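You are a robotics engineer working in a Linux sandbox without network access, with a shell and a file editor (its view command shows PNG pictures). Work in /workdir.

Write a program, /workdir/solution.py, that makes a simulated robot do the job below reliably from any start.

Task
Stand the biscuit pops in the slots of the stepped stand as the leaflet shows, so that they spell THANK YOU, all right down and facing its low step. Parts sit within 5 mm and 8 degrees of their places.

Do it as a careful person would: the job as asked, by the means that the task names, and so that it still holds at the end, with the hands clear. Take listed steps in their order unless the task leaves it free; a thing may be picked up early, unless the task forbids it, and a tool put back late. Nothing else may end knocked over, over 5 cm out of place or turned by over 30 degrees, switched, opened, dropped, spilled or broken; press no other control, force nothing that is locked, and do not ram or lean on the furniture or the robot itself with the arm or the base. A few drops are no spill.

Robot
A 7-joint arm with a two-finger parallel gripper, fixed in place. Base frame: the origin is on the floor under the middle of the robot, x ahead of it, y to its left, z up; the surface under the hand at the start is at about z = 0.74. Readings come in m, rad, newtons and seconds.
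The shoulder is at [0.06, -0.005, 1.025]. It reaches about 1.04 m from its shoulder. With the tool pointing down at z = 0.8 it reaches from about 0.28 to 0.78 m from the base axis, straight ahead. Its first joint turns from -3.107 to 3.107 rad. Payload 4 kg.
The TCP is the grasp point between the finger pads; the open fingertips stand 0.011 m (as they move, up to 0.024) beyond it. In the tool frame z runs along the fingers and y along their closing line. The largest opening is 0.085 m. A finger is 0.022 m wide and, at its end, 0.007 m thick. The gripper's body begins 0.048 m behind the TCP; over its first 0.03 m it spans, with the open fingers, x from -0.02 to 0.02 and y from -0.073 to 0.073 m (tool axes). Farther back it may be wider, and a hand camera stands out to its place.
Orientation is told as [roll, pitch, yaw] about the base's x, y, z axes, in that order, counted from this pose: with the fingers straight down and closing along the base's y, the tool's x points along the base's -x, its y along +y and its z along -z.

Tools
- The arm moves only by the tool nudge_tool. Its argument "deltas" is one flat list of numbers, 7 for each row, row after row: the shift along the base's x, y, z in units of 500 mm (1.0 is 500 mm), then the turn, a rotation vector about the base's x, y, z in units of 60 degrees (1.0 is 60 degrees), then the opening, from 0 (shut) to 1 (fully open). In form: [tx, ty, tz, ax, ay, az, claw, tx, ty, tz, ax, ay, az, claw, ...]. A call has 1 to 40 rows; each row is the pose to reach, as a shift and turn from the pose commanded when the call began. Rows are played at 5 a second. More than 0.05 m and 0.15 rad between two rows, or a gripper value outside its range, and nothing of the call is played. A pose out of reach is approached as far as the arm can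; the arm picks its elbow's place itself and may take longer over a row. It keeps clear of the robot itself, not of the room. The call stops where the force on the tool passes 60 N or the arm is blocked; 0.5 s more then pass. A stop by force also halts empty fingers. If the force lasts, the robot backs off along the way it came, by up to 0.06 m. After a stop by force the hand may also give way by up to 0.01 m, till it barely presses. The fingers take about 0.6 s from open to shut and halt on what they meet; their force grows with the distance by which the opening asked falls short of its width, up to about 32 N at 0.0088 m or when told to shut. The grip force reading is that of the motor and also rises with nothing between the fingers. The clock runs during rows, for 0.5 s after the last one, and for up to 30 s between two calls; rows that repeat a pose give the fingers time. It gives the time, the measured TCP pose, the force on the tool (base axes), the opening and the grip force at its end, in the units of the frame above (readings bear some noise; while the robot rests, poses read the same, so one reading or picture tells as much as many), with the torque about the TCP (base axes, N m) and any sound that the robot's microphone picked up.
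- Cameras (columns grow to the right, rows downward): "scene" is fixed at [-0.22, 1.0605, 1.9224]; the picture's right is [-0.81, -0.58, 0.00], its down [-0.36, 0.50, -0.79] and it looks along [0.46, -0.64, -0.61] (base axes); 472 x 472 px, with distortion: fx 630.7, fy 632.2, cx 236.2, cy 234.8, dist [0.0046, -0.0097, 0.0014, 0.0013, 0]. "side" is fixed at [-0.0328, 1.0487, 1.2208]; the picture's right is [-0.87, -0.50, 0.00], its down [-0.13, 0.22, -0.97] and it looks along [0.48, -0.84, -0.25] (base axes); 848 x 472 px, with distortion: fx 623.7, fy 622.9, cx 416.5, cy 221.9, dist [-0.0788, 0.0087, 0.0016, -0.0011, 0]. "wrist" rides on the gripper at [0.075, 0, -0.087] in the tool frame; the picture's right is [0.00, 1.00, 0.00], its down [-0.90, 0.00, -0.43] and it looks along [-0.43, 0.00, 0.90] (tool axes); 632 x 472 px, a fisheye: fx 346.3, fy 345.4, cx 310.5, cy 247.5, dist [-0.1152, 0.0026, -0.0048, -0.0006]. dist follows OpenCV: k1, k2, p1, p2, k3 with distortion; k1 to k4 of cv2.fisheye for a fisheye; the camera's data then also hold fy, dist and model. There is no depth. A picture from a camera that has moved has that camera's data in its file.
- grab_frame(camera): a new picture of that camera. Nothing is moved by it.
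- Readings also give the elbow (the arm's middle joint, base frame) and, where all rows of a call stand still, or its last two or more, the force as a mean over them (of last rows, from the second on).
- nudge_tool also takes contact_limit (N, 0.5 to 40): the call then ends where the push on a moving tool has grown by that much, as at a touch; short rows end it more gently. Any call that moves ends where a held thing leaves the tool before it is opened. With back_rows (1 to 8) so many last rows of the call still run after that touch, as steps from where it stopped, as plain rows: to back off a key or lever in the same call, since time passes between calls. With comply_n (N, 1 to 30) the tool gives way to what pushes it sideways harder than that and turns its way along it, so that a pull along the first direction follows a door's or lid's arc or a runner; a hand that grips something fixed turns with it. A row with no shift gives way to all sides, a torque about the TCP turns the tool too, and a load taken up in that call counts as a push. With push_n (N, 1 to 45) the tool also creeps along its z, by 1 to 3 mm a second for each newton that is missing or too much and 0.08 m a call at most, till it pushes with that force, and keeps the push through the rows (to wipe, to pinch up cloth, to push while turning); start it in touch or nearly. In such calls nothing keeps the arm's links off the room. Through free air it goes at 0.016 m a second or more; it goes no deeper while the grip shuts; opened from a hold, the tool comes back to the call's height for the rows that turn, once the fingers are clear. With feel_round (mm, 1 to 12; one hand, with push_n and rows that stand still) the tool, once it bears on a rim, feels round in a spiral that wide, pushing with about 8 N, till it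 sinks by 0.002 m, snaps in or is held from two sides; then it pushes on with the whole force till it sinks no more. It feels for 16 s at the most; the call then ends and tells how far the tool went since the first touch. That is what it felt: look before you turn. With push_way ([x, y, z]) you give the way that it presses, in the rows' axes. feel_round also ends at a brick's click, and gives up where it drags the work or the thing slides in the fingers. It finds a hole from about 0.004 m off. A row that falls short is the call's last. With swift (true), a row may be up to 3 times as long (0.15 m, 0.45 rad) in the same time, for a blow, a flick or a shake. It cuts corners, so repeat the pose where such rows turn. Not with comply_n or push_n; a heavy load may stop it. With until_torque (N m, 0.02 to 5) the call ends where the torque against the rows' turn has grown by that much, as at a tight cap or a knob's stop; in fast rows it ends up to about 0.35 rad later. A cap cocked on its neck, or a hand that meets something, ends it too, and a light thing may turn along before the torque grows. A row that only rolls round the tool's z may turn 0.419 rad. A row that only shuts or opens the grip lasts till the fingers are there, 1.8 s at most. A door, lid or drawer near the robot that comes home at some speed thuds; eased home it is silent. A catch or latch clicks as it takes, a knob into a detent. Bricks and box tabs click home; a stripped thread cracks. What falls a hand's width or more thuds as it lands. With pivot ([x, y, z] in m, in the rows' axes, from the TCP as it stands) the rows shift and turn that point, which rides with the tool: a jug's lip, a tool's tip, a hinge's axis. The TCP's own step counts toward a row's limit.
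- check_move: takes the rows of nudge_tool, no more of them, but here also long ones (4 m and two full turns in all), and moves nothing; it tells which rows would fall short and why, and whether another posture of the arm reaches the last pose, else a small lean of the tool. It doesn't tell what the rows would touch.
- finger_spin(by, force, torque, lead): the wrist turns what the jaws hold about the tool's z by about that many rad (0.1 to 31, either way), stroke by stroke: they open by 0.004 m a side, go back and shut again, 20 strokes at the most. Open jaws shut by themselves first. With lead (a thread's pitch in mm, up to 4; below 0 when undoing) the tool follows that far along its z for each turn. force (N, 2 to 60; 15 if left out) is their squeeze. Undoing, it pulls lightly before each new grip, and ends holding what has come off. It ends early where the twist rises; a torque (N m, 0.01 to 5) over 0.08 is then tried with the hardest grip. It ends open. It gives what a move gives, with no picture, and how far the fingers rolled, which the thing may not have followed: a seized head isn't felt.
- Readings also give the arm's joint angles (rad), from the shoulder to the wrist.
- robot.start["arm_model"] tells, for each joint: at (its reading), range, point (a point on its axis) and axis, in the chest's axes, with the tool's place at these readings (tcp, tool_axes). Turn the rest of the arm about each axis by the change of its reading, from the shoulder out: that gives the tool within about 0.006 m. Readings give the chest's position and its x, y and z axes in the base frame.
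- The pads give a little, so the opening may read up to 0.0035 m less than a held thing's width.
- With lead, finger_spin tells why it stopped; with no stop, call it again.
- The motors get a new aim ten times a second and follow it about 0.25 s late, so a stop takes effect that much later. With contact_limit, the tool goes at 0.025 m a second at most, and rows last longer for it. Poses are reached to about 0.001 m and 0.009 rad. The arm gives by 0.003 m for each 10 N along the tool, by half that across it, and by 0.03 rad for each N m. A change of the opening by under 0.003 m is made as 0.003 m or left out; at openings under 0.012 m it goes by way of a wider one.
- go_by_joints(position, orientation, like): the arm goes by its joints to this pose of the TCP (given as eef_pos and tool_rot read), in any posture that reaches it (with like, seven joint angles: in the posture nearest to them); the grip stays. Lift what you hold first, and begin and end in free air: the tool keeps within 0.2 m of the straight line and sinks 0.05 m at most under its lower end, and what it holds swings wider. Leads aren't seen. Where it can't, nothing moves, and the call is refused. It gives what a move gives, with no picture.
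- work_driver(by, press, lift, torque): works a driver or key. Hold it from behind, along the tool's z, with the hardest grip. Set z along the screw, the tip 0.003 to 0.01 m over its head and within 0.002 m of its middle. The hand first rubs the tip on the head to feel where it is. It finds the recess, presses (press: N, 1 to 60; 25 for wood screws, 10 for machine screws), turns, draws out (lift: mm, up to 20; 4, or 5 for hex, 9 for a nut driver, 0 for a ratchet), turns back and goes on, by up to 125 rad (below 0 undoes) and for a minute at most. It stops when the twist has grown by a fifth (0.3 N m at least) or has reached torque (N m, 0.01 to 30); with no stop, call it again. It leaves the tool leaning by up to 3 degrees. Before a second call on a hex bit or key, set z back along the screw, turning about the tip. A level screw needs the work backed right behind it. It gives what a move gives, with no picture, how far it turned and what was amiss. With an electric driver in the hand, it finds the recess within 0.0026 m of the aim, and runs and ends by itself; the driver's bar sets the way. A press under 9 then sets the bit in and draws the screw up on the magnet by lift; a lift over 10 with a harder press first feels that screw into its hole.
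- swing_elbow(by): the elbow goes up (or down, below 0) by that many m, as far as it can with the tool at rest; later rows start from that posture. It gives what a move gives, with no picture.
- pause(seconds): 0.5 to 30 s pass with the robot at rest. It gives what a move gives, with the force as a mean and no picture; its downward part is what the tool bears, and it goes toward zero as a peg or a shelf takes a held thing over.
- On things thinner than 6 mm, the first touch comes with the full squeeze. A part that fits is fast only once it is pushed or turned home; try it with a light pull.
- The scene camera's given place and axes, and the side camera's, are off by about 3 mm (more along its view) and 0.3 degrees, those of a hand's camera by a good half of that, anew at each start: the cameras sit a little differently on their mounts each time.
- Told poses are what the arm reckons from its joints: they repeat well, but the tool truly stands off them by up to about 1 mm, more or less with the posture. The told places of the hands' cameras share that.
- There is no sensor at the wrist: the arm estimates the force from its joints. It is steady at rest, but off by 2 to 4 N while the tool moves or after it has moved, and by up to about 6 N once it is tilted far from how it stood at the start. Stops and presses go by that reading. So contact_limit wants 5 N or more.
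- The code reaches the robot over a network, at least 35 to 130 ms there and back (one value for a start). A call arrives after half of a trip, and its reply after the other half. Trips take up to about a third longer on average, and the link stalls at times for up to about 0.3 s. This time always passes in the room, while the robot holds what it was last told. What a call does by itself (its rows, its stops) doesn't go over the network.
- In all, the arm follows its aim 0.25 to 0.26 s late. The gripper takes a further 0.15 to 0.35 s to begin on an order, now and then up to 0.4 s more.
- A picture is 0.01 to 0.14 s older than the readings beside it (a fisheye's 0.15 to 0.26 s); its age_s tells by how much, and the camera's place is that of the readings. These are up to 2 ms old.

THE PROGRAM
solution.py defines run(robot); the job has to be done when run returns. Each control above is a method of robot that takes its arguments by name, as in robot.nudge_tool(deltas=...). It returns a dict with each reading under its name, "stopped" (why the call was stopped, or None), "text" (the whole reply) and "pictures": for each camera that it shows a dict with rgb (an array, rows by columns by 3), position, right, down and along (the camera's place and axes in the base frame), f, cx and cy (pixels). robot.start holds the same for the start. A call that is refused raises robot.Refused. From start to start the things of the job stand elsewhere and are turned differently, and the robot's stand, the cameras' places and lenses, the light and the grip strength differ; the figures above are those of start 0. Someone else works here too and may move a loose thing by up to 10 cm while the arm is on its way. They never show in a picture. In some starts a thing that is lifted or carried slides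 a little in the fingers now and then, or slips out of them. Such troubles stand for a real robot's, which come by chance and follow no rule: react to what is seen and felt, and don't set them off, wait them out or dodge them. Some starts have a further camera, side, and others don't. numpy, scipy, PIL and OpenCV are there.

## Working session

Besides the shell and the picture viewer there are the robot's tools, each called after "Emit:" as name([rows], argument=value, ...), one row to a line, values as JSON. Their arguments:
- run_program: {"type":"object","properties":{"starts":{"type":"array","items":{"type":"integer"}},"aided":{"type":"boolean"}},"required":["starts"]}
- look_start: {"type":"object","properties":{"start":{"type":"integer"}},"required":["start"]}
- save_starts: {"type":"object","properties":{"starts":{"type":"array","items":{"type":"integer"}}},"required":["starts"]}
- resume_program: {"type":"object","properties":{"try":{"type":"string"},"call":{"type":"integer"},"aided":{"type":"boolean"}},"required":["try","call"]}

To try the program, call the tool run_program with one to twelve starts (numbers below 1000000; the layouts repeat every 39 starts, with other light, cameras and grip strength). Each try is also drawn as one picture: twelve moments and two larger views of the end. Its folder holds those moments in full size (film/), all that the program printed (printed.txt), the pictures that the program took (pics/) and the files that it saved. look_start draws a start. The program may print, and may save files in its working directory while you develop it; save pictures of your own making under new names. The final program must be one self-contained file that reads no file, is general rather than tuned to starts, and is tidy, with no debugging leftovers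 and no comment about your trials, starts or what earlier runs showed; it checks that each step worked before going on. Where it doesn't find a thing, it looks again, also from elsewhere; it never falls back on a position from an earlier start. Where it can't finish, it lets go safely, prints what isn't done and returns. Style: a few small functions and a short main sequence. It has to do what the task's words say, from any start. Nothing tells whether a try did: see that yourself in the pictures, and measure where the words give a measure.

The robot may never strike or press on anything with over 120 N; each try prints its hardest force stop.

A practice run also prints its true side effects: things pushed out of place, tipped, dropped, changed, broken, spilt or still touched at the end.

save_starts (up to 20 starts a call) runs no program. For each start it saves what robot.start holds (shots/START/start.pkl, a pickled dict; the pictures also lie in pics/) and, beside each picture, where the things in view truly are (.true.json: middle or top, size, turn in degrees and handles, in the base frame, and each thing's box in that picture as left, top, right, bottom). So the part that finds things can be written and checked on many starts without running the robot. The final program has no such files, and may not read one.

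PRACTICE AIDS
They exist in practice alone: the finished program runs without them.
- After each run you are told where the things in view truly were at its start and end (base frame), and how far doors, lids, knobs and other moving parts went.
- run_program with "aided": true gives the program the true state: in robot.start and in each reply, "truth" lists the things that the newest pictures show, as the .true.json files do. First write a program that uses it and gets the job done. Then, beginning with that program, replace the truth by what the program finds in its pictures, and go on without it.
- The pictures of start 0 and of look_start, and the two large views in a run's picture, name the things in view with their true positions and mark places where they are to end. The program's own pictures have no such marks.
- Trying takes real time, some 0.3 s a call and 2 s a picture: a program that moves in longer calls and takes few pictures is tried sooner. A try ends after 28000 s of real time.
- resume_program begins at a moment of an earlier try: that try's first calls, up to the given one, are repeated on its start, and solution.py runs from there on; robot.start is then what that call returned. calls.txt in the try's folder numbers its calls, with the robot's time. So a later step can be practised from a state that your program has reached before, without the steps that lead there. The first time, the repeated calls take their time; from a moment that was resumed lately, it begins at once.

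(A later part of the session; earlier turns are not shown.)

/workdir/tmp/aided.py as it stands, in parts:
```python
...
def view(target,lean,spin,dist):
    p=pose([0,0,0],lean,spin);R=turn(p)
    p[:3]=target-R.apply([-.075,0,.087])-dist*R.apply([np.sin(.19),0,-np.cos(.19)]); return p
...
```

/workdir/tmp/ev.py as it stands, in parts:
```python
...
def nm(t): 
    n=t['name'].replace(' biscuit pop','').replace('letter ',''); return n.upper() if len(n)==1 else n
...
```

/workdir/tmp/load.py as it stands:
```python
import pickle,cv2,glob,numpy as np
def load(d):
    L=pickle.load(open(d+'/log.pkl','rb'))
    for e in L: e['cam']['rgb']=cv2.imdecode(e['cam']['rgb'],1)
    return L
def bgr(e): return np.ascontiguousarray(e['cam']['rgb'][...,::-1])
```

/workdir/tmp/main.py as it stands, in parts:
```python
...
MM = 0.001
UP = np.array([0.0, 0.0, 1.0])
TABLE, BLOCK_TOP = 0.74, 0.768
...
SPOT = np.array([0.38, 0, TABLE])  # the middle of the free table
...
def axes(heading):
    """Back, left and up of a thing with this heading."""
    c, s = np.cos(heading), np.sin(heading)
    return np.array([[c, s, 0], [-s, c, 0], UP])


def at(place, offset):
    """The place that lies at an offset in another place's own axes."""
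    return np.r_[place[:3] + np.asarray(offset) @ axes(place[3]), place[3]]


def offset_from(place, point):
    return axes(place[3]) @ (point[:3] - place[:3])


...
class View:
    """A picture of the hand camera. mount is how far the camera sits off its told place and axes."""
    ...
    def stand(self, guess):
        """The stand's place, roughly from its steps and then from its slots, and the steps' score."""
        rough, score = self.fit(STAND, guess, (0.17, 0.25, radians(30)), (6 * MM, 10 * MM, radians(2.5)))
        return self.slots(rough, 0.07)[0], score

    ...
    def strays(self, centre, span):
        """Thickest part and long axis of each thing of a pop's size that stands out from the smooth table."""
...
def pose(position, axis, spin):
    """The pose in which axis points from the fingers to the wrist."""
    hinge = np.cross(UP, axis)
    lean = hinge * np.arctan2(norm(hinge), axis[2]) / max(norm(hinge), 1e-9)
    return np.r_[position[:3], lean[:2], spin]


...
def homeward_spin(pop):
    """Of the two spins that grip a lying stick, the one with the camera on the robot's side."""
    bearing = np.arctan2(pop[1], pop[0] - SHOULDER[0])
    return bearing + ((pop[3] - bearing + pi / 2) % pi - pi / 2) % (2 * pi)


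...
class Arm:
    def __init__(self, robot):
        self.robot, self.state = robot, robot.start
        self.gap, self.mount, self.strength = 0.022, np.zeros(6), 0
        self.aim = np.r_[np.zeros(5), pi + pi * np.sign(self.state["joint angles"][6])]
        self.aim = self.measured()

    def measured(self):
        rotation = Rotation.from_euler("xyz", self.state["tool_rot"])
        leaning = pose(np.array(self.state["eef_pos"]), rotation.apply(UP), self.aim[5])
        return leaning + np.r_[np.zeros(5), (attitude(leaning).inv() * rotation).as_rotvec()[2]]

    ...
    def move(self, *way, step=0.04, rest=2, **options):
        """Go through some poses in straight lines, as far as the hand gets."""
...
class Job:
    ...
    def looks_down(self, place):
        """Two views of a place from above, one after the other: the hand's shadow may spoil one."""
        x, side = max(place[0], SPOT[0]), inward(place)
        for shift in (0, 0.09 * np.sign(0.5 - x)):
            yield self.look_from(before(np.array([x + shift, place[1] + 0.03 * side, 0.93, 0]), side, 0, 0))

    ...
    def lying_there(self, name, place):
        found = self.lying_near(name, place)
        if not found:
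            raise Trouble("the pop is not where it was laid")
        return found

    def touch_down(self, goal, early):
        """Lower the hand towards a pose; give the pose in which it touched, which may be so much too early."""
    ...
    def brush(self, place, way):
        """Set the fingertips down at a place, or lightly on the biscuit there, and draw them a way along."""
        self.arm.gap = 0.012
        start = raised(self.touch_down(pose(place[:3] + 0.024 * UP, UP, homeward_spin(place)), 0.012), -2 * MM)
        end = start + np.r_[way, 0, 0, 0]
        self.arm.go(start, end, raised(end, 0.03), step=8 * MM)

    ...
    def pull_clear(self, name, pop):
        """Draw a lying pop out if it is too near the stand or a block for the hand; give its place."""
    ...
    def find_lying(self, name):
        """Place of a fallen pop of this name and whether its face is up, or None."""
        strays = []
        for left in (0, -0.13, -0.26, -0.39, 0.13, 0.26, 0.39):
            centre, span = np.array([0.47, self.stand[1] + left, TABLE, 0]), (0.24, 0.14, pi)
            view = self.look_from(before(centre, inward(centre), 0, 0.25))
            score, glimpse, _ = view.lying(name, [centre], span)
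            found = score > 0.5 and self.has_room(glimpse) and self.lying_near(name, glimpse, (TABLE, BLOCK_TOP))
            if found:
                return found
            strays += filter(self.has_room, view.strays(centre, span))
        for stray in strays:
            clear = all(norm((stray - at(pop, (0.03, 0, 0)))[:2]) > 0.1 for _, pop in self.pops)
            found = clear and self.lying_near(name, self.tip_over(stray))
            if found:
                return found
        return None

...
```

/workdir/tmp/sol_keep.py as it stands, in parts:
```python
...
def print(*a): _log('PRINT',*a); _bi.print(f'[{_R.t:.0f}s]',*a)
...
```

Emit:
run_program(starts=[29,31,32,34,36,37], aided=true)

```text
start 29: the program ran to its end; ended at 378 s after 204 calls; force stops 0; side effects: none; picture: runs/040_start29/film.png
truly, at the start (base frame, m): stepped stand middle [0.612, -0.056, 0.795], turned -105.0 degrees; teddy biscuit pop middle [0.651, 0.264, 0.794], turned -90.0 degrees; flower biscuit pop middle [0.651, -0.418, 0.793], turned -90.0 degrees; teddy biscuit pop middle [0.575, -0.331, 0.794], turned -90.0 degrees; letter t biscuit pop middle [0.575, 0.235, 0.794], turned -90.0 degrees; letter h biscuit pop middle [0.651, 0.148, 0.794], turned -90.0 degrees; letter a biscuit pop middle [0.651, -0.302, 0.794], turned -90.0 degrees; letter n biscuit pop middle [0.575, -0.389, 0.794], turned -90.0 degrees; letter k biscuit pop middle [0.651, 0.322, 0.794], turned -90.0 degrees; heart biscuit pop middle [0.575, 0.293, 0.793], turned -90.0 degrees; letter y biscuit pop middle [0.575, -0.273, 0.794], turned -90.0 degrees; letter o biscuit pop middle [0.651, 0.206, 0.794], turned -90.0 degrees; letter u biscuit pop middle [0.575, 0.177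, 0.794], turned -90.0 degrees; heart biscuit pop middle [0.651, -0.36, 0.793], turned -90.0 degrees; waiting block middle [0.616, -0.345, 0.754], turned -90.0 degrees
truly, at the end (base frame, m): stepped stand middle [0.612, -0.056, 0.795], turned -105.0 degrees; teddy biscuit pop middle [0.344, -0.229, 0.764], turned 41.0 degrees; flower biscuit pop middle [0.46, 0.095, 0.745], turned 3.0 degrees; teddy biscuit pop middle [0.488, 0.189, 0.745], turned -18.0 degrees; letter t biscuit pop middle [0.478, 0.118, 0.749], turned -140.0 degrees; letter h biscuit pop middle [0.462, 0.032, 0.746], turned -80.0 degrees; letter a biscuit pop middle [0.365, -0.024, 0.746], turned -150.0 degrees; letter n biscuit pop middle [0.281, -0.102, 0.746], turned -19.0 degrees; letter k biscuit pop middle [0.399, -0.09, 0.746], turned -63.0 degrees; heart biscuit pop middle [0.416, -0.003, 0.76], turned -133.0 degrees; letter y biscuit pop middle [0.355, -0.102, 0.75], turned -124.0 degrees; letter o biscuit pop middle [0.487, -0.068, 0.746], turned 129.0 degrees; letter u biscuit pop middle [0.488, -0.074, 0.759], turned -141.0 degrees; heart biscuit pop middle [0.52, 0.131, 0.747], turned -169.0 degrees; drying block middle [0.616, 0.235, 0.754], turned -90.0 degrees

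start 31: the program ran to its end; ended at 377 s after 203 calls; force stops 0; side effects: none; picture: runs/040_start31/film.png
truly, at the start (base frame, m): stepped stand middle [0.579, -0.048, 0.795], turned -95.0 degrees; teddy biscuit pop middle [0.641, 0.27, 0.794], turned -96.0 degrees; flower biscuit pop middle [0.652, -0.417, 0.793], turned -90.0 degrees; teddy biscuit pop middle [0.576, -0.33, 0.794], turned -90.0 degrees; letter t biscuit pop middle [0.561, 0.249, 0.794], turned -96.0 degrees; letter h biscuit pop middle [0.628, 0.155, 0.794], turned -96.0 degrees; letter a biscuit pop middle [0.651, -0.301, 0.794], turned -90.0 degrees; letter n biscuit pop middle [0.575, -0.388, 0.794], turned -90.0 degrees; letter k biscuit pop middle [0.646, 0.328, 0.794], turned -96.0 degrees; heart biscuit pop middle [0.568, 0.306, 0.793], turned -96.0 degrees; letter y biscuit pop middle [0.575, -0.272, 0.794], turned -90.0 degrees; letter o biscuit pop middle [0.634, 0.212, 0.794], turned -96.0 degrees; letter u biscuit pop middle [0.556, 0.191, 0.794], turned -96.0 degrees; heart biscuit pop middle [0.652, -0.359, 0.793], turned -90.0 degrees; waiting block middle [0.616, -0.345, 0.754], turned -90.0 degrees
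truly, at the end (base frame, m): stepped stand middle [0.579, -0.048, 0.795], turned -95.0 degrees; teddy biscuit pop middle [0.43, -0.378, 0.764], turned 91.0 degrees; flower biscuit pop middle [0.241, -0.37, 0.745], turned 13.0 degrees; teddy biscuit pop middle [0.334, 0.183, 0.764], turned 132.0 degrees; letter t biscuit pop middle [0.324, 0.052, 0.746], turned 12.0 degrees; letter h biscuit pop middle [0.409, 0.05, 0.744], turned -21.0 degrees; letter a biscuit pop middle [0.33, -0.038, 0.746], turned -147.0 degrees; letter n biscuit pop middle [0.279, -0.117, 0.745], turned -7.0 degrees; letter k biscuit pop middle [0.347, -0.098, 0.744], turned -52.0 degrees; heart biscuit pop middle [0.499, -0.194, 0.745], turned 49.0 degrees; letter y biscuit pop middle [0.384, -0.065, 0.746], turned -175.0 degrees; letter o biscuit pop middle [0.477, -0.045, 0.745], turned 170.0 degrees; letter u biscuit pop middle [0.352, -0.077, 0.75], turned -5.0 degrees; heart biscuit pop middle [0.418, 0.071, 0.75], turned -166.0 degrees; drying block middle [0.603, 0.245, 0.754], turned -96.0 degrees

start 32: the program ran to its end; ended at 370 s after 200 calls; force stops 0; side effects: none; picture: runs/040_start32/film.png
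truly, at the start (base frame, m): stepped stand middle [0.643, 0.001, 0.795], turned -80.0 degrees; teddy biscuit pop middle [0.688, 0.318, 0.794], turned -92.0 degrees; flower biscuit pop middle [0.689, -0.368, 0.793], turned -88.0 degrees; teddy biscuit pop middle [0.61, -0.283, 0.794], turned -88.0 degrees; letter t biscuit pop middle [0.61, 0.291, 0.794], turned -92.0 degrees; letter h biscuit pop middle [0.683, 0.202, 0.794], turned -92.0 degrees; letter a biscuit pop middle [0.684, -0.252, 0.794], turned -88.0 degrees; letter n biscuit pop middle [0.611, -0.341, 0.794], turned -88.0 degrees; letter k biscuit pop middle [0.689, 0.376, 0.794], turned -92.0 degrees; heart biscuit pop middle [0.613, 0.349, 0.793], turned -92.0 degrees; letter y biscuit pop middle [0.607, -0.226, 0.794], turned -88.0 degrees; letter o biscuit pop middle [0.685, 0.26, 0.794], turned -92.0 degrees; letter u biscuit pop middle [0.608, 0.233, 0.794], turned -92.0 degrees; heart biscuit pop middle [0.687, -0.31, 0.793], turned -88.0 degrees; drying block middle [0.652, 0.29, 0.754], turned -92.0 degrees
truly, at the end (base frame, m): stepped stand middle [0.643, 0.001, 0.795], turned -80.0 degrees; teddy biscuit pop middle [0.541, -0.326, 0.745], turned -167.0 degrees; flower biscuit pop middle [0.293, -0.084, 0.745], turned -48.0 degrees; teddy biscuit pop middle [0.494, 0.062, 0.745], turned 12.0 degrees; letter t biscuit pop middle [0.48, 0.072, 0.749], turned 101.0 degrees; letter h biscuit pop middle [0.346, -0.044, 0.747], turned 124.0 degrees; letter a biscuit pop middle [0.328, -0.257, 0.746], turned 2.0 degrees; letter n biscuit pop middle [0.383, -0.057, 0.75], turned 24.0 degrees; letter k biscuit pop middle [0.299, 0.261, 0.746], turned 130.0 degrees; heart biscuit pop middle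 [0.548, -0.041, 0.745], turned -167.0 degrees; letter y biscuit pop middle [0.373, -0.095, 0.757], turned -131.0 degrees; letter o biscuit pop middle [0.481, -0.13, 0.746], turned 176.0 degrees; letter u biscuit pop middle [0.346, -0.205, 0.746], turned -115.0 degrees; heart biscuit pop middle [0.45, 0.044, 0.757], turned -112.0 degrees

start 34: the program ran to its end; ended at 351 s after 192 calls; force stops 0; side effects: none; picture: runs/040_start34/film.png
truly, at the start (base frame, m): stepped stand middle [0.579, -0.113, 0.795], turned -89.0 degrees; teddy biscuit pop middle [0.627, 0.21, 0.794], turned -95.0 degrees; flower biscuit pop middle [0.647, -0.464, 0.793], turned -90.0 degrees; teddy biscuit pop middle [0.572, -0.377, 0.794], turned -90.0 degrees; letter t biscuit pop middle [0.548, 0.188, 0.794], turned -95.0 degrees; letter h biscuit pop middle [0.616, 0.094, 0.794], turned -95.0 degrees; letter a biscuit pop middle [0.647, -0.348, 0.794], turned -90.0 degrees; letter n biscuit pop middle [0.571, -0.435, 0.794], turned -90.0 degrees; letter k biscuit pop middle [0.632, 0.268, 0.794], turned -95.0 degrees; heart biscuit pop middle [0.554, 0.245, 0.793], turned -95.0 degrees; letter y biscuit pop middle [0.571, -0.319, 0.794], turned -90.0 degrees; letter o biscuit pop middle [0.621, 0.152, 0.794], turned -95.0 degrees; letter u biscuit pop middle [0.543, 0.13, 0.794], turned -95.0 degrees; heart biscuit pop middle [0.648, -0.406, 0.793], turned -90.0 degrees
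truly, at the end (base frame, m): stepped stand middle [0.579, -0.113, 0.795], turned -89.0 degrees; teddy biscuit pop middle [0.465, -0.371, 0.745], turned -26.0 degrees; flower biscuit pop middle [0.369, 0.053, 0.755], turned -81.0 degrees; teddy biscuit pop middle [0.488, -0.045, 0.761], turned 167.0 degrees; letter t biscuit pop middle [0.364, -0.013, 0.745], turned -103.0 degrees; letter h biscuit pop middle [0.287, -0.166, 0.746], turned -77.0 degrees; letter a biscuit pop middle [0.328, -0.229, 0.746], turned 170.0 degrees; letter n biscuit pop middle [0.242, -0.187, 0.746], turned 56.0 degrees; letter k biscuit pop middle [0.363, -0.032, 0.751], turned -64.0 degrees; heart biscuit pop middle [0.422, -0.16, 0.745], turned 110.0 degrees; letter y biscuit pop middle [0.267, -0.03, 0.746], turned -81.0 degrees; letter o biscuit pop middle [0.47, -0.042, 0.76], turned 128.0 degrees; letter u biscuit pop middle [0.442, -0.359, 0.755], turned -9.0 degrees; heart biscuit pop middle [0.393, -0.365, 0.745], turned 87.0 degrees; drying block middle [0.589, 0.184, 0.754], turned -95.0 degrees

start 36: the program ran to its end; ended at 364 s after 202 calls; force stops 0; side effects: none; picture: runs/040_start36/film.png
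truly, at the start (base frame, m): stepped stand middle [0.626, 0.04, 0.795], turned -99.0 degrees; teddy biscuit pop middle [0.638, 0.369, 0.794], turned -86.0 degrees; flower biscuit pop middle [0.652, -0.317, 0.793], turned -90.0 degrees; teddy biscuit pop middle [0.575, -0.23, 0.794], turned -90.0 degrees; letter t biscuit pop middle [0.563, 0.335, 0.794], turned -86.0 degrees; letter h biscuit pop middle [0.644, 0.253, 0.794], turned -86.0 degrees; letter a biscuit pop middle [0.651, -0.201, 0.794], turned -90.0 degrees; letter n biscuit pop middle [0.575, -0.288, 0.794], turned -90.0 degrees; letter k biscuit pop middle [0.633, 0.426, 0.794], turned -86.0 degrees; heart biscuit pop middle [0.56, 0.393, 0.793], turned -86.0 degrees; letter y biscuit pop middle [0.575, -0.172, 0.794], turned -90.0 degrees; letter o biscuit pop middle [0.641, 0.311, 0.794], turned -86.0 degrees; letter u biscuit pop middle [0.567, 0.277, 0.794], turned -86.0 degrees; heart biscuit pop middle [0.652, -0.259, 0.793], turned -90.0 degrees; drying block middle [0.604, 0.337, 0.754], turned -86.0 degrees
truly, at the end (base frame, m): stepped stand middle [0.626, 0.04, 0.795], turned -99.0 degrees; teddy biscuit pop middle [0.439, -0.203, 0.745], turned 9.0 degrees; flower biscuit pop middle [0.411, 0.046, 0.745], turned -174.0 degrees; teddy biscuit pop middle [0.49, 0.317, 0.745], turned -3.0 degrees; letter t biscuit pop middle [0.448, 0.232, 0.746], turned -43.0 degrees; letter h biscuit pop middle [0.524, 0.189, 0.746], turned -57.0 degrees; letter a biscuit pop middle [0.35, -0.089, 0.746], turned 25.0 degrees; letter n biscuit pop middle [0.406, 0.033, 0.755], turned -147.0 degrees; letter k biscuit pop middle [0.418, 0.197, 0.75], turned -9.0 degrees; heart biscuit pop middle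 [0.438, -0.064, 0.745], turned -56.0 degrees; letter y biscuit pop middle [0.393, 0.132, 0.745], turned 14.0 degrees; letter o biscuit pop middle [0.535, 0.198, 0.755], turned -82.0 degrees; letter u biscuit pop middle [0.52, 0.113, 0.746], turned 130.0 degrees; heart biscuit pop middle [0.52, 0.022, 0.745], turned -10.0 degrees

start 37: the program ran to its end; ended at 379 s after 210 calls; force stops 0; side effects: none; picture: runs/040_start37/film.png
truly, at the start (base frame, m): stepped stand middle [0.607, 0.095, 0.795], turned -89.0 degrees; teddy biscuit pop middle [0.619, 0.407, 0.794], turned -86.0 degrees; flower biscuit pop middle [0.614, -0.268, 0.793], turned -99.0 degrees; teddy biscuit pop middle [0.552, -0.17, 0.794], turned -99.0 degrees; letter t biscuit pop middle [0.544, 0.373, 0.794], turned -86.0 degrees; letter h biscuit pop middle [0.625, 0.291, 0.794], turned -86.0 degrees; letter a biscuit pop middle [0.63, -0.153, 0.794], turned -99.0 degrees; letter n biscuit pop middle [0.542, -0.228, 0.794], turned -99.0 degrees; letter k biscuit pop middle [0.614, 0.465, 0.794], turned -86.0 degrees; heart biscuit pop middle [0.541, 0.431, 0.793], turned -86.0 degrees; letter y biscuit pop middle [0.56, -0.113, 0.794], turned -99.0 degrees; letter o biscuit pop middle [0.621, 0.349, 0.794], turned -86.0 degrees; letter u biscuit pop middle [0.547, 0.315, 0.794], turned -86.0 degrees; heart biscuit pop middle [0.623, -0.21, 0.793], turned -99.0 degrees; drying block middle [0.585, 0.376, 0.754], turned -86.0 degrees
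truly, at the end (base frame, m): stepped stand middle [0.607, 0.095, 0.795], turned -89.0 degrees; teddy biscuit pop middle [0.339, 0.124, 0.744], turned 138.0 degrees; flower biscuit pop middle [0.368, 0.34, 0.745], turned -164.0 degrees; teddy biscuit pop middle [0.385, 0.325, 0.754], turned 1.0 degrees; letter t biscuit pop middle [0.325, 0.063, 0.745], turned 173.0 degrees; letter h biscuit pop middle [0.437, 0.177, 0.746], turned -32.0 degrees; letter a biscuit pop middle [0.278, -0.124, 0.746], turned -15.0 degrees; letter n biscuit pop middle [0.445, -0.081, 0.745], turned -120.0 degrees; letter k biscuit pop middle [0.242, 0.374, 0.746], turned -145.0 degrees; heart biscuit pop middle [0.434, 0.322, 0.749], turned -28.0 degrees; letter y biscuit pop middle [0.406, 0.018, 0.747], turned -154.0 degrees; letter o biscuit pop middle [0.51, 0.084, 0.746], turned 163.0 degrees; letter u biscuit pop middle [0.331, -0.088, 0.746], turned 159.0 degrees; heart biscuit pop middle [0.457, -0.032, 0.745], turned -136.0 degrees; waiting block middle [0.59, -0.191, 0.754], turned -99.0 degrees
```

```bash
cd /workdir && cp tmp/main.py solution.py; for L in 0.12 0.17; do echo "== $L"; grep -h "^REST $L" runs/040_*/out.txt | awk '{$1="";$2="";print}' | tr -s ' ' | sed 's/\. / /g; s/\.\]/]/' | paste -sd';' ; done; grep -h TROUBLE runs/040_*/out.txt
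```

```text
== 0.12
 teddy [-177 202 745] 90 [0.74, 0.749]; teddy [-213 -237 764] 100 [0.734, 0.794]; H [-181 36 747] 92 [0.74, 0.754]; N [-306 -131 746] 90 [0.74, 0.751]; heart [-141 156 747] 83 [0.73, 0.764]; O [-132 -11 755] 77 [0.723, 0.788]; heart [-203 -0 760] 69 [0.722, 0.798]; teddy [-266 208 764] 100 [0.734, 0.794]; teddy [-118 -342 764] 100 [0.734, 0.794]; H [-180 83 746] 90 [0.74, 0.751]; N [-293 -96 745] 90 [0.74, 0.751]; heart [-172 104 750] 96 [0.74, 0.759]; O [-102 -6 745] 90 [0.74, 0.751]; heart [ -67 -152 745] 90 [0.74, 0.749]; teddy [-139 86 745] 90 [0.74, 0.749]; teddy [-156 -305 745] 90 [0.74, 0.749]; H [-299 6 747] 93 [0.74, 0.755]; N [-270 -11 750] 97 [0.739, 0.762]; heart [-176 84 760] 108 [0.739, 0.782]; O [-178 -91 746] 90 [0.74, 0.751]; heart [-101 -26 745] 90 [0.74, 0.749]; teddy [-89 70 762] 98 [0.735, 0.789]; teddy [-122 -255 745] 90 [0.74, 0.749]; H [-292 -49 746] 90 [0.74, 0.751]; N [-339 -68 746] 90 [0.74, 0.751]; heart [-192 -248 745] 90 [0.74, 0.749]; O [-91 63 774] 126 [0.735, 0.814]; heart [-159 -44 745] 90 [0.74, 0.749]; teddy [-183 249 745] 90 [0.74, 0.749]; teddy [-155 -246 745] 90 [0.74, 0.749]; H [-124 85 755] 77 [0.723, 0.788]; N [-218 -44 755] 104 [0.737, 0.774]; heart [-103 -34 745] 90 [0.74, 0.749]; O [-118 142 755] 77 [0.723, 0.788]; heart [-170 -133 745] 90 [0.74, 0.749]; teddy [-201 232 764] 100 [0.734, 0.794]; teddy [-263 32 745] 90 [0.74, 0.749]; H [-168 85 746] 90 [0.74, 0.751]; N [-167 -172 745] 90 [0.74, 0.751]; heart [-153 -123 745] 90 [0.74, 0.749]; O [-97 -10 746] 90 [0.74, 0.751]; heart [-168 230 749] 81 [0.727, 0.772]
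== 0.17
 flower [-176 138 750] 96 [0.74, 0.76]; T [-181 122 752] 92 [0.739, 0.765]; A [-240 -49 746] 90 [0.74, 0.751]; K [-199 -89 746] 90 [0.74, 0.751]; Y [-233 -106 751] 98 [0.739, 0.763]; U [-115 -50 759] 105 [0.735, 0.783]; flower [-307 -351 745] 90 [0.74, 0.749]; T [-262 70 746] 90 [0.74, 0.751]; A [-231 -17 747] 80 [0.732, 0.762]; K [-229 -70 746] 90 [0.74, 0.751]; Y [-196 -32 746] 90 [0.74, 0.751]; U [-224 -49 750] 82 [0.733, 0.768]; flower [-358 -25 745] 90 [0.74, 0.749]; T [-151 97 749] 95 [0.74, 0.759]; A [-353 -200 746] 90 [0.74, 0.751]; K [-294 314 746] 90 [0.74, 0.751]; Y [-282 -49 757] 102 [0.735, 0.778]; U [-328 -153 746] 90 [0.74, 0.751]; flower [-207 170 755] 76 [0.722, 0.788]; T [-213 101 746] 90 [0.74, 0.751]; A [-253 -111 746] 90 [0.74, 0.751]; K [-215 85 751] 94 [0.737, 0.766]; Y [-311 89 746] 90 [0.74, 0.751]; U [-143 -244 755] 97 [0.738, 0.772]; flower [-213 -30 745] 90 [0.74, 0.749]; T [-211 144 746] 90 [0.74, 0.751]; A [-252 -172 746] 90 [0.74, 0.751]; K [-230 106 751] 98 [0.739, 0.763]; Y [-247 53 745] 86 [0.736, 0.753]; U [-119 55 746] 90 [0.74, 0.751]; flower [-233 249 745] 90 [0.74, 0.749]; T [-246 -40 755] 77 [0.723, 0.788]; A [-334 -213 746] 90 [0.74, 0.751]; K [-359 286 746] 90 [0.74, 0.751]; Y [-205 -70 747] 92 [0.74, 0.755]; U [-280 -178 746] 90 [0.74, 0.751]
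```

```bash
cd /workdir && cat tmp/res.py; grep -n "=== FILL 12" -B3 runs/037_start27/out.txt | cut -c1-120; sed -n 362,368p runs/037_start27/calls.txt; grep -n "def strays" -A14 tmp/main.py; grep -n "def brush" -A28 tmp/main.py
```

```text
def _dev(robot):
    job=Job(robot); job.arm.move(raised(job.arm.aim,0.03)); job.prepare()
    for k in WHICH:
        try: print(job.rescue(*SLOTS[k]),job.is_set(*SLOTS[k]))
        except Trouble as t: print(t)
    job.withdraw()
WHICH=[12]
533-  #364 t744.3 move 6 p [0.435, 0.0148, 0.8853] F [0.5, 0.9, -0.1] T [-0.08, 0.11, 0.06] o 0.0181 0.0 j [0.1, 0.37, 0
534-  #365 PIC 74 is_set fill
535-POPS (0.006, 0.003) U:0.58(u,[-1.7 -0.2],1,tilt3)
536:=== FILL 12 heart None
362 741.0 s nudge_tool
363 742.5 s nudge_tool
364 744.3 s nudge_tool
365 744.4 s grab_frame
366 749.1 s nudge_tool
367 752.2 s nudge_tool
368 752.3 s grab_frame
247:    def strays(self, centre, span):
248-        """Thickest part and long axis of each thing of a pop's size that stands out from the smooth table."""
249-        detail = norm(cv2.GaussianBlur(self.tones, (0, 0), 0.8) - cv2.GaussianBlur(self.tones, (0, 0), 3), axis=-1)
250-        x, y = np.mgrid[-0.32:0.32:MM, -0.32:0.32:MM]
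251-        grid = np.stack([centre[0] + x, centre[1] + y, np.full_like(x, TABLE + 0.022)], -1)
252-        u, v = np.float32(self.pixels(grid))
253-        rough = cv2.remap(cv2.GaussianBlur(detail, (0, 0), 1.5), u, v, cv2.INTER_LINEAR) > 0.03
254-        labels, depth, found = ndimage.label(rough)[0], ndimage.distance_transform_edt(rough), []
255-        for label in np.flatnonzero(np.bincount(labels[rough]) > 600):
256-            points, thickness = grid[labels == label], depth[labels == label]
257-            middle, axis = np.average(points, 0, thickness ** 4), np.linalg.eigh(np.cov(points.T))[1][:, -1]
258-            if thickness.max() > 8 and norm(points - middle, axis=1).max() < 0.1:
259-                found.append(np.r_[middle, np.arctan2(axis[1], axis[0])])
260-        return [place for place in found if all(abs(place - centre)[:2] < span[:2])]
261-
527:    def brush(self, place, way):
528-        """Set the fingertips down at a place, or lightly on the biscuit there, and draw them a way along."""
529-        self.arm.gap = 0.012
530-        start = raised(self.touch_down(pose(place[:3] + 0.024 * UP, UP, homeward_spin(place)), 0.012), -2 * MM)
531-        end = start + np.r_[way, 0, 0, 0]
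532-        self.arm.go(start, end, raised(end, 0.03), step=8 * MM)
533-
534-    def tip_over(self, glimpse):
535-        """Lay a pop flat that rests on its rim; tell where it should lie then."""
536-        pop = next((pop for view in self.looks_down(glimpse) for pop in view.strays(glimpse, (0.03, 0.03))), None)
537-        if pop is None:
538-            return glimpse
539-        way = 0.03 * np.sign(offset_from(pop, SPOT)[1]) * axes(pop[3])[1]
540-        self.brush(pop + np.r_[7 * MM * UP - way, 0], way)
541-        return pop[:3] + way
542-
543-    def pull_clear(self, name, pop):
544-        """Draw a lying pop out if it is too near the stand or a block for the hand; give its place."""
545-        things = [self.seat(slot) for _, slot in SLOTS] + [place for _, place in self.pops]
546-        near = [thing[0] for thing in things if norm((thing - at(pop, (-0.041, 0, 0)))[:2]) < 0.08]
547-        if not near or pop[0] > min(near):
548-            return pop
549-        way = np.array([-0.07, 0, 0])
550-        self.brush(np.r_[pop[:3] + 3 * MM * UP, self.stand[3]], way)
551-        return self.lying_there(name, pop[:3] + 0.7 * way)[0]
552-
553-    def has_room(self, place):
554-        """Whether the hand can go there and stay clear of the robot and of the table's ends."""
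555-        return norm(place[:2]) > 0.28 and abs(place[1] - self.stand[1]) < 0.5
```

```bash
cd /workdir && python3 - <<'E'
s=open('tmp/main.py').read()
def rep(a,b):
    global s
    assert s.count(a)==1,(s.count(a),a)
    s=s.replace(a,b)
rep("    def strays(self, centre, span):","    def strays(self, centre, span, stand):")
rep("""u, v, cv2.INTER_LINEAR) > 0.03
""","""u, v, cv2.INTER_LINEAR) > 0.03
        back, left, _ = np.moveaxis((grid - stand[:3]) @ axes(stand[3]).T, -1, 0)
        rough &= (back < -0.088) | (abs(left) > 0.17)
""")
rep("view.strays(centre, span))","view.strays(centre, span, self.stand))")
rep('''        pop = next((pop for view in self.looks_down(glimpse) for pop in view.strays(glimpse, (0.03, 0.03))), None)
        if pop is None:
            return glimpse
        way = 0.03 * np.sign(offset_from(pop, SPOT)[1]) * axes(pop[3])[1]
        self.brush(pop + np.r_[7 * MM * UP - way, 0], way)
        return pop[:3] + way
''','''        strays = (pop for view in self.looks_down(glimpse) for pop in view.strays(glimpse, (0.03, 0.03), self.stand))
        pop = next(strays, None)
        if pop is None:
            return glimpse
        if all(abs(offset_from(self.stand, pop)[:2]) < (0.13, 0.17)):  # there is no room to push it from behind
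            return self.draw_out(np.r_[pop[:2], TABLE], 0.045)
        way = 0.03 * np.sign(offset_from(pop, SPOT)[1]) * axes(pop[3])[1]
        self.brush(pop + np.r_[7 * MM * UP - way, 0], way, 0.012)
        return pop[:3] + way
''')
rep('''    def brush(self, place, way):
''','''    def brush(self, place, way, early):
''')
rep("homeward_spin(place)), 0.012), -2 * MM)","homeward_spin(place)), early), -2 * MM)")
rep('''    def tip_over(self, glimpse):
        """Lay a pop flat that rests on its rim; tell where it should lie then."""
''','''    def draw_out(self, pop, height):
        """Draw a pop towards the robot by its biscuit, which is at most so high; tell where it should lie then."""
        way = np.array([-0.07, 0, 0])
        self.brush(np.r_[pop[:3] + 3 * MM * UP, self.stand[3]], way, height)
        return pop[:3] + 0.7 * way

    def tip_over(self, glimpse):
        """Lay a pop flat that rests on its rim or leans on the stand; tell where it should lie then."""
''')
rep('''        way = np.array([-0.07, 0, 0])
        self.brush(np.r_[pop[:3] + 3 * MM * UP, self.stand[3]], way)
        return self.lying_there(name, pop[:3] + 0.7 * way)[0]
''','''        return self.lying_there(name, self.draw_out(pop, 0.012))[0]
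''')
open('tmp/main.py','w').write(s)
E
cat > tmp/strayev.py <<'E'
from ev import *
n=fp=0
for r in sorted(glob.glob('/workdir/runs/03[3-9]*')+glob.glob('/workdir/runs/02[9]*')):
    if not os.path.exists(r+'/log.pkl'): continue
    L=pickle.load(open(r+'/log.pkl','rb'))
    for i,e in enumerate(L):
        if 'find_lying' not in e['tag'] and 'looks_down' not in e['tag']: continue
        c=dict(e['cam']); c['rgb']=cv2.imdecode(c['rgb'],1); v=View(c,e['mount']); p=np.array(e['state']['eef_pos']); n+=1
        centre=np.r_[p[:2],TABLE,0]; span=(0.24,0.14) if 'find_lying' in e['tag'] else (0.12,0.06)
        T=[t for t in e['truth'] if 'biscuit' in t['name']]
        old=v.strays(centre,span,np.array([9.,9,0,0])); new=v.strays(centre,span,e['stand'])
        for s in new:
            if any(norm(s[:2]-o[:2])<0.004 for o in old): continue
            t=min(T,key=lambda t:norm(np.array(t['centre'][:2])-s[:2])) if T else None
            print(r[14:],i,e['tag'][10:],(offset_from(e['stand'],s)[:2]*1e3).round(),round(np.degrees(s[3])),t and (nm(t),(offset_from(e['stand'],np.array(t['centre']))*1e3).round(),t['tilt']))
print(n)
E
python3 tmp/strayev.py
```

```text
029_start106 39 find_lying [  52. -185.] 176 ('Y', array([  -2., -225.,  794.]), 2)
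035_start20 60 find_lying [   4. -180.] -168 ('Y', array([   7., -220.,  794.]), 3)
035_start20 65 looks_down [   8. -178.] 174 ('Y', array([   8., -220.,  794.]), 3)
037_start24 118 find_lying [-109.  -36.] -95 ('heart', array([-91., -10., 745.]), 90)
037_start24 119 looks_down [-106.  -41.] -91 ('heart', array([-91., -10., 745.]), 90)
037_start24 120 looks_down [-109.  -39.] -93 ('heart', array([-91., -10., 745.]), 90)
037_start27 81 find_lying [-98.  -9.] -102 ('heart', array([-92.,  20., 754.]), 78)
037_start27 82 find_lying [-97. -12.] -103 ('heart', array([-92.,  20., 754.]), 78)
037_start27 82 find_lying [   2. -179.] 176 ('K', array([  -4., -108.,  836.]), 3)
037_start27 85 find_lying [-98.  -9.] -100 ('heart', array([-92.,  20., 754.]), 78)
299
```

```bash
cd /workdir && cat tmp/main.py tmp/dev.py tmp/res.py > solution.py
```

```text
(no output)
```

Emit:
resume_program(try="037_start27", call=365, aided=true)

```text
start 27: the program ran to its end; ended at 973 s after 83 calls; force stops 0; side effects: none; picture: runs/041_start27/film.png
truly, at the start (base frame, m): stepped stand middle [0.6, 0.046, 0.795], turned -98.0 degrees; teddy biscuit pop middle [0.634, 0.358, 0.794], turned -103.0 degrees; flower biscuit pop middle [0.628, -0.32, 0.793], turned -92.0 degrees; teddy biscuit pop middle [0.555, -0.23, 0.794], turned -92.0 degrees; letter t biscuit pop middle [0.552, 0.347, 0.794], turned -103.0 degrees; letter h biscuit pop middle [0.607, 0.245, 0.794], turned -103.0 degrees; letter a biscuit pop middle [0.631, -0.204, 0.794], turned -92.0 degrees; letter n biscuit pop middle [0.552, -0.288, 0.794], turned -92.0 degrees; letter k biscuit pop middle [0.646, 0.415, 0.794], turned -103.0 degrees; heart biscuit pop middle [0.566, 0.403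, 0.793], turned -103.0 degrees; letter y biscuit pop middle [0.556, -0.172, 0.794], turned -92.0 degrees; letter o biscuit pop middle [0.62, 0.302, 0.794], turned -103.0 degrees; letter u biscuit pop middle [0.54, 0.29, 0.794], turned -103.0 degrees; heart biscuit pop middle [0.63, -0.262, 0.793], turned -92.0 degrees; waiting block middle [0.595, -0.246, 0.754], turned -92.0 degrees
truly, at the end (base frame, m): stepped stand middle [0.601, 0.046, 0.795], turned -98.0 degrees; teddy biscuit pop middle [0.636, -0.04, 0.876], turned -98.0 degrees; flower biscuit pop middle [0.647, 0.04, 0.875], turned -98.0 degrees; teddy biscuit pop middle [0.658, 0.119, 0.876], turned -98.0 degrees; letter t biscuit pop middle [0.612, 0.153, 0.836], turned -98.0 degrees; letter h biscuit pop middle [0.604, 0.1, 0.836], turned -98.0 degrees; letter a biscuit pop middle [0.601, 0.047, 0.836], turned -98.0 degrees; letter n biscuit pop middle [0.59, -0.007, 0.836], turned -98.0 degrees; letter k biscuit pop middle [0.582, -0.06, 0.836], turned -98.0 degrees; heart biscuit pop middle [0.563, 0.16, 0.795], turned -98.0 degrees; letter y biscuit pop middle [0.555, 0.106, 0.796], turned -98.0 degrees; letter o biscuit pop middle [0.547, 0.053, 0.796], turned -98.0 degrees; letter u biscuit pop middle [0.54, 0.0, 0.796], turned -98.0 degrees; heart biscuit pop middle [0.515, 0.079, 0.754], turned -161.0 degrees; waiting block middle [0.595, -0.246, 0.754], turned -92.0 degrees
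[961s] False False
```

```bash
cd /workdir && grep -v "^POPS" runs/041_start27/out.txt | sed 's/ j \[.*\]//; s/stopped in row \([0-9]*\).*/STOP \1/' | awk '/tip_over|looks_down/{c=1} c' | cut -c1-130 | head -50
```

```text
  #32 PIC 12 look_from looks_down
  #33 t852.6 go 20 p [0.4831, 0.0686, 0.9566] F [2.2, 1.2, 0.4] T [-0.15, 0.46, -0.05] o 0.012 0.0  
  #34 t857.2 go 20 p [0.5044, 0.0541, 0.8826] F [0.0, 0.7, 0.7] T [-0.19, 0.18, 0.18] o 0.012 0.1  
  #35 t858.0 go 1 p [0.5043, 0.0541, 0.8828] F [0.0, 0.7, 0.8] T [-0.2, 0.19, 0.17] o 0.012 0.3  
  #36 t862.8 feel 20 p [0.5031, 0.0548, 0.7936] F [-2.5, 1.6, 2.9] T [-0.38, 0.07, 0.1] o 0.012 0.0 STOP 20
FEEL touch_down 8.6
  #37 t864.2 feel 18 p [0.5033, 0.0544, 0.7936] F [-1.6, 2.1, 0.7] T [-0.27, 0.14, 0.12] o 0.012 0.4 STOP 4
FEEL touch_down 26.6
  #38 t868.0 go 16 p [0.4352, 0.0536, 0.8216] F [1.0, 1.8, -0.6] T [-0.28, 0.38, 0.02] o 0.012 0.0  
  #39 t872.7 go 20 p [0.4445, 0.0676, 0.9561] F [-0.5, 0.4, 0.0] T [-0.15, 0.07, 0.1] o 0.012 0.1  
  #40 t877.3 go 20 p [0.4562, 0.083, 0.958] F [-0.7, 2.2, -0.3] T [-0.48, -0.04, 0.07] o 0.012 0.0  
  #41 t878.3 go 2 p [0.4561, 0.083, 0.9579] F [-0.5, 2.0, -0.3] T [-0.44, -0.02, 0.06] o 0.012 0.1  
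  #42 PIC 13 look_from looks_down
LYING 0.3 [ 0.4962  0.0092  0.74   -1.8588]
LYING 0.3 [ 0.4951  0.0115  0.74   -1.898 ]
  #43 t880.4 go 5 p [0.5462, 0.0833, 0.9575] F [-0.2, 0.6, -0.5] T [-0.17, 0.06, 0.14] o 0.012 0.2  
  #44 PIC 14 look_from looks_down
LYING 0.28 [ 0.4957  0.0202  0.74   -1.8719]
LYING 0.27 [ 0.4796  0.0449  0.74   -2.6965]
  #45 t882.3 go 4 p [0.503, 0.078, 0.9576] F [1.3, 0.0, -1.0] T [0.0, 0.43, -0.01] o 0.012 0.1  
  #46 PIC 15 look_from looks_down
  #47 t887.2 go 20 p [0.4833, 0.0648, 0.9564] F [0.3, 0.9, -0.5] T [-0.14, 0.1, 0.17] o 0.012 0.1  
  #48 t891.8 go 20 p [0.5047, 0.0488, 0.8829] F [0.2, 1.4, -0.3] T [-0.19, 0.1, 0.1] o 0.012 0.0  
  #49 t892.7 go 1 p [0.5047, 0.0488, 0.8831] F [0.3, 1.7, -0.6] T [-0.22, 0.11, 0.11] o 0.012 0.0  
  #50 t897.3 feel 20 p [0.504, 0.049, 0.795] F [-1.9, 0.8, 2.2] T [-0.16, 0.22, 0.0] o 0.012 0.0 STOP 20
FEEL touch_down 10.0
  #51 t898.7 feel 19 p [0.5043, 0.049, 0.7953] F [-0.9, 0.9, 2.2] T [-0.22, 0.08, 0.01] o 0.012 0.1 STOP 4
FEEL touch_down 28.3
  #52 t902.6 go 16 p [0.4343, 0.0493, 0.8231] F [-0.1, 2.0, 0.4] T [-0.29, -0.02, -0.08] o 0.012 0.0  
  #53 t907.2 go 20 p [0.4442, 0.0634, 0.9559] F [0.5, 1.4, 0.2] T [-0.22, 0.12, 0.03] o 0.012 0.1  
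  #54 t911.8 go 20 p [0.455, 0.079, 0.9577] F [-0.1, 1.6, 0.2] T [-0.14, -0.02, -0.16] o 0.012 0.1  
  #55 t912.9 go 2 p [0.4551, 0.079, 0.9576] F [-0.1, 1.7, 0.4] T [-0.15, -0.03, -0.16] o 0.012 0.1  
  #56 PIC 16 look_from looks_down
LYING 0.3 [ 0.4928  0.0096  0.74   -1.9635]
LYING 0.31 [ 0.4909  0.0095  0.74   -1.9897]
  #57 t914.9 go 5 p [0.545, 0.0787, 0.9572] F [-0.1, 0.8, 0.0] T [-0.27, 0.11, 0.08] o 0.012 0.1  
  #58 PIC 17 look_from looks_down
LYING 0.29 [ 0.4867  0.008   0.74   -1.9897]
LYING 0.25 [0.4791 0.0342 0.74   1.813 ]
  #59 t916.8 go 4 p [0.503, 0.0812, 0.9575] F [0.5, 0.8, -1.0] T [-0.19, 0.19, -0.01] o 0.012 0.0  
  #60 PIC 18 look_from looks_down
  #61 t921.8 go 20 p [0.4826, 0.0672, 0.9562] F [0.1, 2.4, 0.3] T [-0.36, -0.01, 0.07] o 0.012 0.1  
  #62 t926.4 go 20 p [0.5045, 0.0488, 0.8827] F [-0.1, 0.3, 0.9] T [-0.17, 0.16, 0.08] o 0.012 0.1  
  #63 t927.3 go 1 p [0.5045, 0.0488, 0.8829] F [-0.1, 0.2, 0.9] T [-0.19, 0.17, 0.08] o 0.012 0.1  
  #64 t932.0 feel 20 p [0.5033, 0.049, 0.7935] F [-2.7, 2.2, 0.3] T [-0.26, 0.1, 0.03] o 0.012 0.0 STOP 20
FEEL touch_down 8.5
  #65 t933.3 feel 18 p [0.5035, 0.049, 0.7937] F [-0.5, 1.9, 0.2] T [-0.22, 0.22, -0.01] o 0.012 0.1 STOP 3
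FEEL touch_down 26.7
  #66 t937.1 go 16 p [0.4352, 0.0492, 0.8215] F [0.4, 0.6, -1.5] T [0.04, 0.33, -0.05] o 0.012 0.0  
  #67 t941.8 go 20 p [0.4458, 0.0627, 0.9563] F [-1.1, 1.4, 0.0] T [-0.22, 0.17, -0.01] o 0.012 0.0  
```

```bash
cd /workdir && python3 - <<'E'
s=open('tmp/main.py').read()
a=s.index("    def brush(self"); b=s.index("    def pull_clear(")
s=s[:a]+'''    def set_fingertips(self, place, early):
        self.arm.gap = 0.012
        return self.touch_down(pose(place[:3] + 0.024 * UP, UP, homeward_spin(place)), early)

    def draw_out(self, pop, height):
        """Wipe a pop towards the robot by its biscuit, which is at most so high; tell where it should lie then."""
        start = self.set_fingertips(np.r_[pop[:3] + 3 * MM * UP, self.stand[3]], height)
        self.arm.move(start - (0.07, 0, 0, 0, 0, 0), step=2 * MM, rest=0, push_n=6)
        return pop[:3] - (0.05, 0, 0)

    def tip_over(self, glimpse):
        """Lay a pop flat that rests on its rim or leans on the stand; tell where it should lie then."""
        strays = (pop for view in self.looks_down(glimpse) for pop in view.strays(glimpse, (0.03, 0.03), self.stand))
        pop = next(strays, None)
        if pop is None:
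            return glimpse
        if all(abs(offset_from(self.stand, pop)[:2]) < (0.13, 0.17)):  # there is no room to push it from behind
            return self.draw_out(np.r_[pop[:2], TABLE], 0.045)
        way = 0.03 * np.sign(offset_from(pop, SPOT)[1]) * axes(pop[3])[1]
        start = self.set_fingertips(pop + np.r_[5 * MM * UP - way, 0], 0.012)
        self.arm.go(start + np.r_[way, 0, 0, 0], step=8 * MM)
        return pop[:3] + way

'''+s[b:]
def rep(a,b):
    global s
    assert s.count(a)==1,(s.count(a),a)
    s=s.replace(a,b)
rep('''                self.aim = self.measured()
                return

    def go(''','''                self.aim = self.measured()
                return
        if "push_n" in options:
            self.aim = self.measured()

    def go(''')
open('tmp/main.py','w').write(s)
E
cat tmp/main.py tmp/dev.py tmp/res.py > solution.py
```

```text
(no output)
```

Emit:
resume_program(try="037_start27", call=365, aided=true)

```text
start 27: the program ran to its end; ended at 986 s after 86 calls; force stops 0; side effects: none; picture: runs/042_start27/film.png
truly, at the start (base frame, m): stepped stand middle [0.6, 0.046, 0.795], turned -98.0 degrees; teddy biscuit pop middle [0.634, 0.358, 0.794], turned -103.0 degrees; flower biscuit pop middle [0.628, -0.32, 0.793], turned -92.0 degrees; teddy biscuit pop middle [0.555, -0.23, 0.794], turned -92.0 degrees; letter t biscuit pop middle [0.552, 0.347, 0.794], turned -103.0 degrees; letter h biscuit pop middle [0.607, 0.245, 0.794], turned -103.0 degrees; letter a biscuit pop middle [0.631, -0.204, 0.794], turned -92.0 degrees; letter n biscuit pop middle [0.552, -0.288, 0.794], turned -92.0 degrees; letter k biscuit pop middle [0.646, 0.415, 0.794], turned -103.0 degrees;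 heart biscuit pop middle [0.566, 0.403, 0.793], turned -103.0 degrees; letter y biscuit pop middle [0.556, -0.172, 0.794], turned -92.0 degrees; letter o biscuit pop middle [0.62, 0.302, 0.794], turned -103.0 degrees; letter u biscuit pop middle [0.54, 0.29, 0.794], turned -103.0 degrees; heart biscuit pop middle [0.63, -0.262, 0.793], turned -92.0 degrees; waiting block middle [0.595, -0.246, 0.754], turned -92.0 degrees
truly, at the end (base frame, m): stepped stand middle [0.6, 0.046, 0.795], turned -98.0 degrees; teddy biscuit pop middle [0.636, -0.04, 0.876], turned -98.0 degrees; flower biscuit pop middle [0.647, 0.04, 0.875], turned -98.0 degrees; teddy biscuit pop middle [0.658, 0.119, 0.876], turned -98.0 degrees; letter t biscuit pop middle [0.611, 0.154, 0.836], turned -98.0 degrees; letter h biscuit pop middle [0.604, 0.1, 0.836], turned -98.0 degrees; letter a biscuit pop middle [0.6, 0.047, 0.836], turned -98.0 degrees; letter n biscuit pop middle [0.589, -0.007, 0.836], turned -98.0 degrees; letter k biscuit pop middle [0.582, -0.06, 0.836], turned -98.0 degrees; heart biscuit pop middle [0.562, 0.16, 0.795], turned -98.0 degrees; letter y biscuit pop middle [0.554, 0.106, 0.796], turned -98.0 degrees; letter o biscuit pop middle [0.547, 0.053, 0.796], turned -98.0 degrees; letter u biscuit pop middle [0.54, 0.0, 0.796], turned -98.0 degrees; heart biscuit pop middle [0.515, 0.08, 0.754], turned -160.0 degrees; waiting block middle [0.595, -0.246, 0.754], turned -92.0 degrees
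[974s] False False
```

```bash
cd /workdir && grep -v "^POPS" runs/042_start27/out.txt | sed 's/ j \[.*\]//; s/stopped in row \([0-9]*\).*/STOP \1/' | awk '/tip_over|looks_down/{c=1} c' | cut -c1-130 | head -24
```

```text
  #32 PIC 12 look_from looks_down
  #33 t852.2 go 20 p [0.4823, 0.0687, 0.956] F [0.4, 0.4, -0.2] T [-0.01, 0.25, -0.09] o 0.012 0.0  
  #34 t856.8 go 20 p [0.5042, 0.0535, 0.8827] F [0.6, 0.9, 0.3] T [-0.23, 0.24, 0.07] o 0.012 0.1  
  #35 t857.6 go 1 p [0.5041, 0.0535, 0.8828] F [0.7, 1.0, 0.6] T [-0.23, 0.25, 0.05] o 0.012 0.1  
  #36 t862.3 feel 20 p [0.5033, 0.0543, 0.7943] F [-1.2, 1.1, -0.9] T [-0.22, 0.08, -0.04] o 0.012 0.1 STOP 20
FEEL touch_down 9.3
  #37 t863.7 feel 19 p [0.5035, 0.0534, 0.7946] F [-1.6, 1.0, 0.5] T [-0.23, 0.06, -0.01] o 0.012 0.1 STOP 4
FEEL touch_down 27.6
  #38 t868.3 draw_out 20 p [0.4671, 0.0533, 0.7642] F [5.2, 0.0, 5.6] T [-0.09, 0.35, -0.04] o 0.012 0.0  
  #39 t872.0 draw_out 15 p [0.4373, 0.0536, 0.7641] F [4.0, -0.1, 6.2] T [-0.03, -0.03, 0.05] o 0.012 0.1  
  #40 t876.6 go 20 p [0.4422, 0.0664, 0.9539] F [1.3, 1.1, -0.9] T [-0.2, 0.22, 0.1] o 0.012 0.0  
  #41 t881.2 go 20 p [0.4513, 0.0819, 0.9562] F [0.2, 0.2, -0.1] T [-0.07, 0.1, 0.05] o 0.012 0.0  
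  #42 t882.4 go 3 p [0.4513, 0.0819, 0.956] F [0.2, 0.4, -0.3] T [-0.09, 0.1, 0.03] o 0.012 0.0  
  #43 PIC 13 look_from looks_down
LYING 0.27 [0.4552 0.0359 0.74   1.2894]
LYING 0.29 [ 0.4972  0.0075  0.74   -1.813 ]
  #44 t884.5 go 5 p [0.5416, 0.0831, 0.955] F [-0.1, 1.1, 0.4] T [-0.24, 0.07, 0.0] o 0.012 0.1  
  #45 PIC 14 look_from looks_down
LYING 0.31 [ 0.4887  0.0146  0.74   -1.97  ]
LYING 0.28 [ 0.4952  0.0126  0.74   -1.8391]
  #46 t886.3 go 4 p [0.4996, 0.0772, 0.9561] F [2.1, 1.2, 0.3] T [-0.1, 0.41, -0.05] o 0.012 0.0  
  #47 PIC 15 look_from looks_down
  #48 t891.2 go 20 p [0.4789, 0.0663, 0.9543] F [1.0, 1.5, 0.4] T [-0.22, 0.34, 0.07] o 0.012 0.0  
  #49 t895.8 go 20 p [0.501, 0.0511, 0.8804] F [-0.5, -0.2, 0.3] T [-0.06, -0.05, 0.09] o 0.012 0.2  
```

```bash
cd /workdir && python3 - <<'E'
s=open('tmp/main.py').read()
def rep(a,b):
    global s
    assert s.count(a)==1,(s.count(a),a)
    s=s.replace(a,b)
rep('''            if thickness.max() > 8 and''','''            axis *= np.sign(axis @ (middle - points.mean(0)))
            if thickness.max() > 8 and''')
rep('''            return self.draw_out(np.r_[pop[:2], TABLE], 0.045)
''','''            return self.draw_out(at(pop, (-0.055, 0, -0.025)), 0.018)
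''')
open('tmp/main.py','w').write(s)
E
cat tmp/main.py tmp/dev.py tmp/res.py > solution.py
```

```text
(no output)
```

Emit:
resume_program(try="037_start27", call=365, aided=true)

```text
start 27: the program ran to its end; ended at 1125 s after 149 calls; force stops 0; side effects: none; picture: runs/043_start27/film.png
truly, at the start (base frame, m): stepped stand middle [0.6, 0.046, 0.795], turned -98.0 degrees; teddy biscuit pop middle [0.634, 0.358, 0.794], turned -103.0 degrees; flower biscuit pop middle [0.628, -0.32, 0.793], turned -92.0 degrees; teddy biscuit pop middle [0.555, -0.23, 0.794], turned -92.0 degrees; letter t biscuit pop middle [0.552, 0.347, 0.794], turned -103.0 degrees; letter h biscuit pop middle [0.607, 0.245, 0.794], turned -103.0 degrees; letter a biscuit pop middle [0.631, -0.204, 0.794], turned -92.0 degrees; letter n biscuit pop middle [0.552, -0.288, 0.794], turned -92.0 degrees; letter k biscuit pop middle [0.646, 0.415, 0.794], turned -103.0 degrees; heart biscuit pop middle [0.566, 0.403, 0.793], turned -103.0 degrees; letter y biscuit pop middle [0.556, -0.172, 0.794], turned -92.0 degrees; letter o biscuit pop middle [0.62, 0.302, 0.794], turned -103.0 degrees; letter u biscuit pop middle [0.54, 0.29, 0.794], turned -103.0 degrees; heart biscuit pop middle [0.63, -0.262, 0.793], turned -92.0 degrees; waiting block middle [0.595, -0.246, 0.754], turned -92.0 degrees
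truly, at the end (base frame, m): stepped stand middle [0.6, 0.046, 0.795], turned -98.0 degrees; teddy biscuit pop middle [0.636, -0.04, 0.876], turned -98.0 degrees; flower biscuit pop middle [0.647, 0.04, 0.875], turned -98.0 degrees; teddy biscuit pop middle [0.658, 0.119, 0.876], turned -98.0 degrees; letter t biscuit pop middle [0.611, 0.154, 0.836], turned -98.0 degrees; letter h biscuit pop middle [0.604, 0.1, 0.836], turned -98.0 degrees; letter a biscuit pop middle [0.599, 0.047, 0.836], turned -98.0 degrees; letter n biscuit pop middle [0.589, -0.007, 0.836], turned -98.0 degrees; letter k biscuit pop middle [0.582, -0.06, 0.836], turned -98.0 degrees; heart biscuit pop middle [0.562, 0.16, 0.795], turned -98.0 degrees; letter y biscuit pop middle [0.554, 0.107, 0.796], turned -98.0 degrees; letter o biscuit pop middle [0.547, 0.053, 0.796], turned -98.0 degrees; letter u biscuit pop middle [0.539, 0.0, 0.796], turned -98.0 degrees; heart biscuit pop middle [0.533, -0.054, 0.795], turned -98.0 degrees; waiting block middle [0.595, -0.246, 0.754], turned -92.0 degrees
[1119s] True True
```

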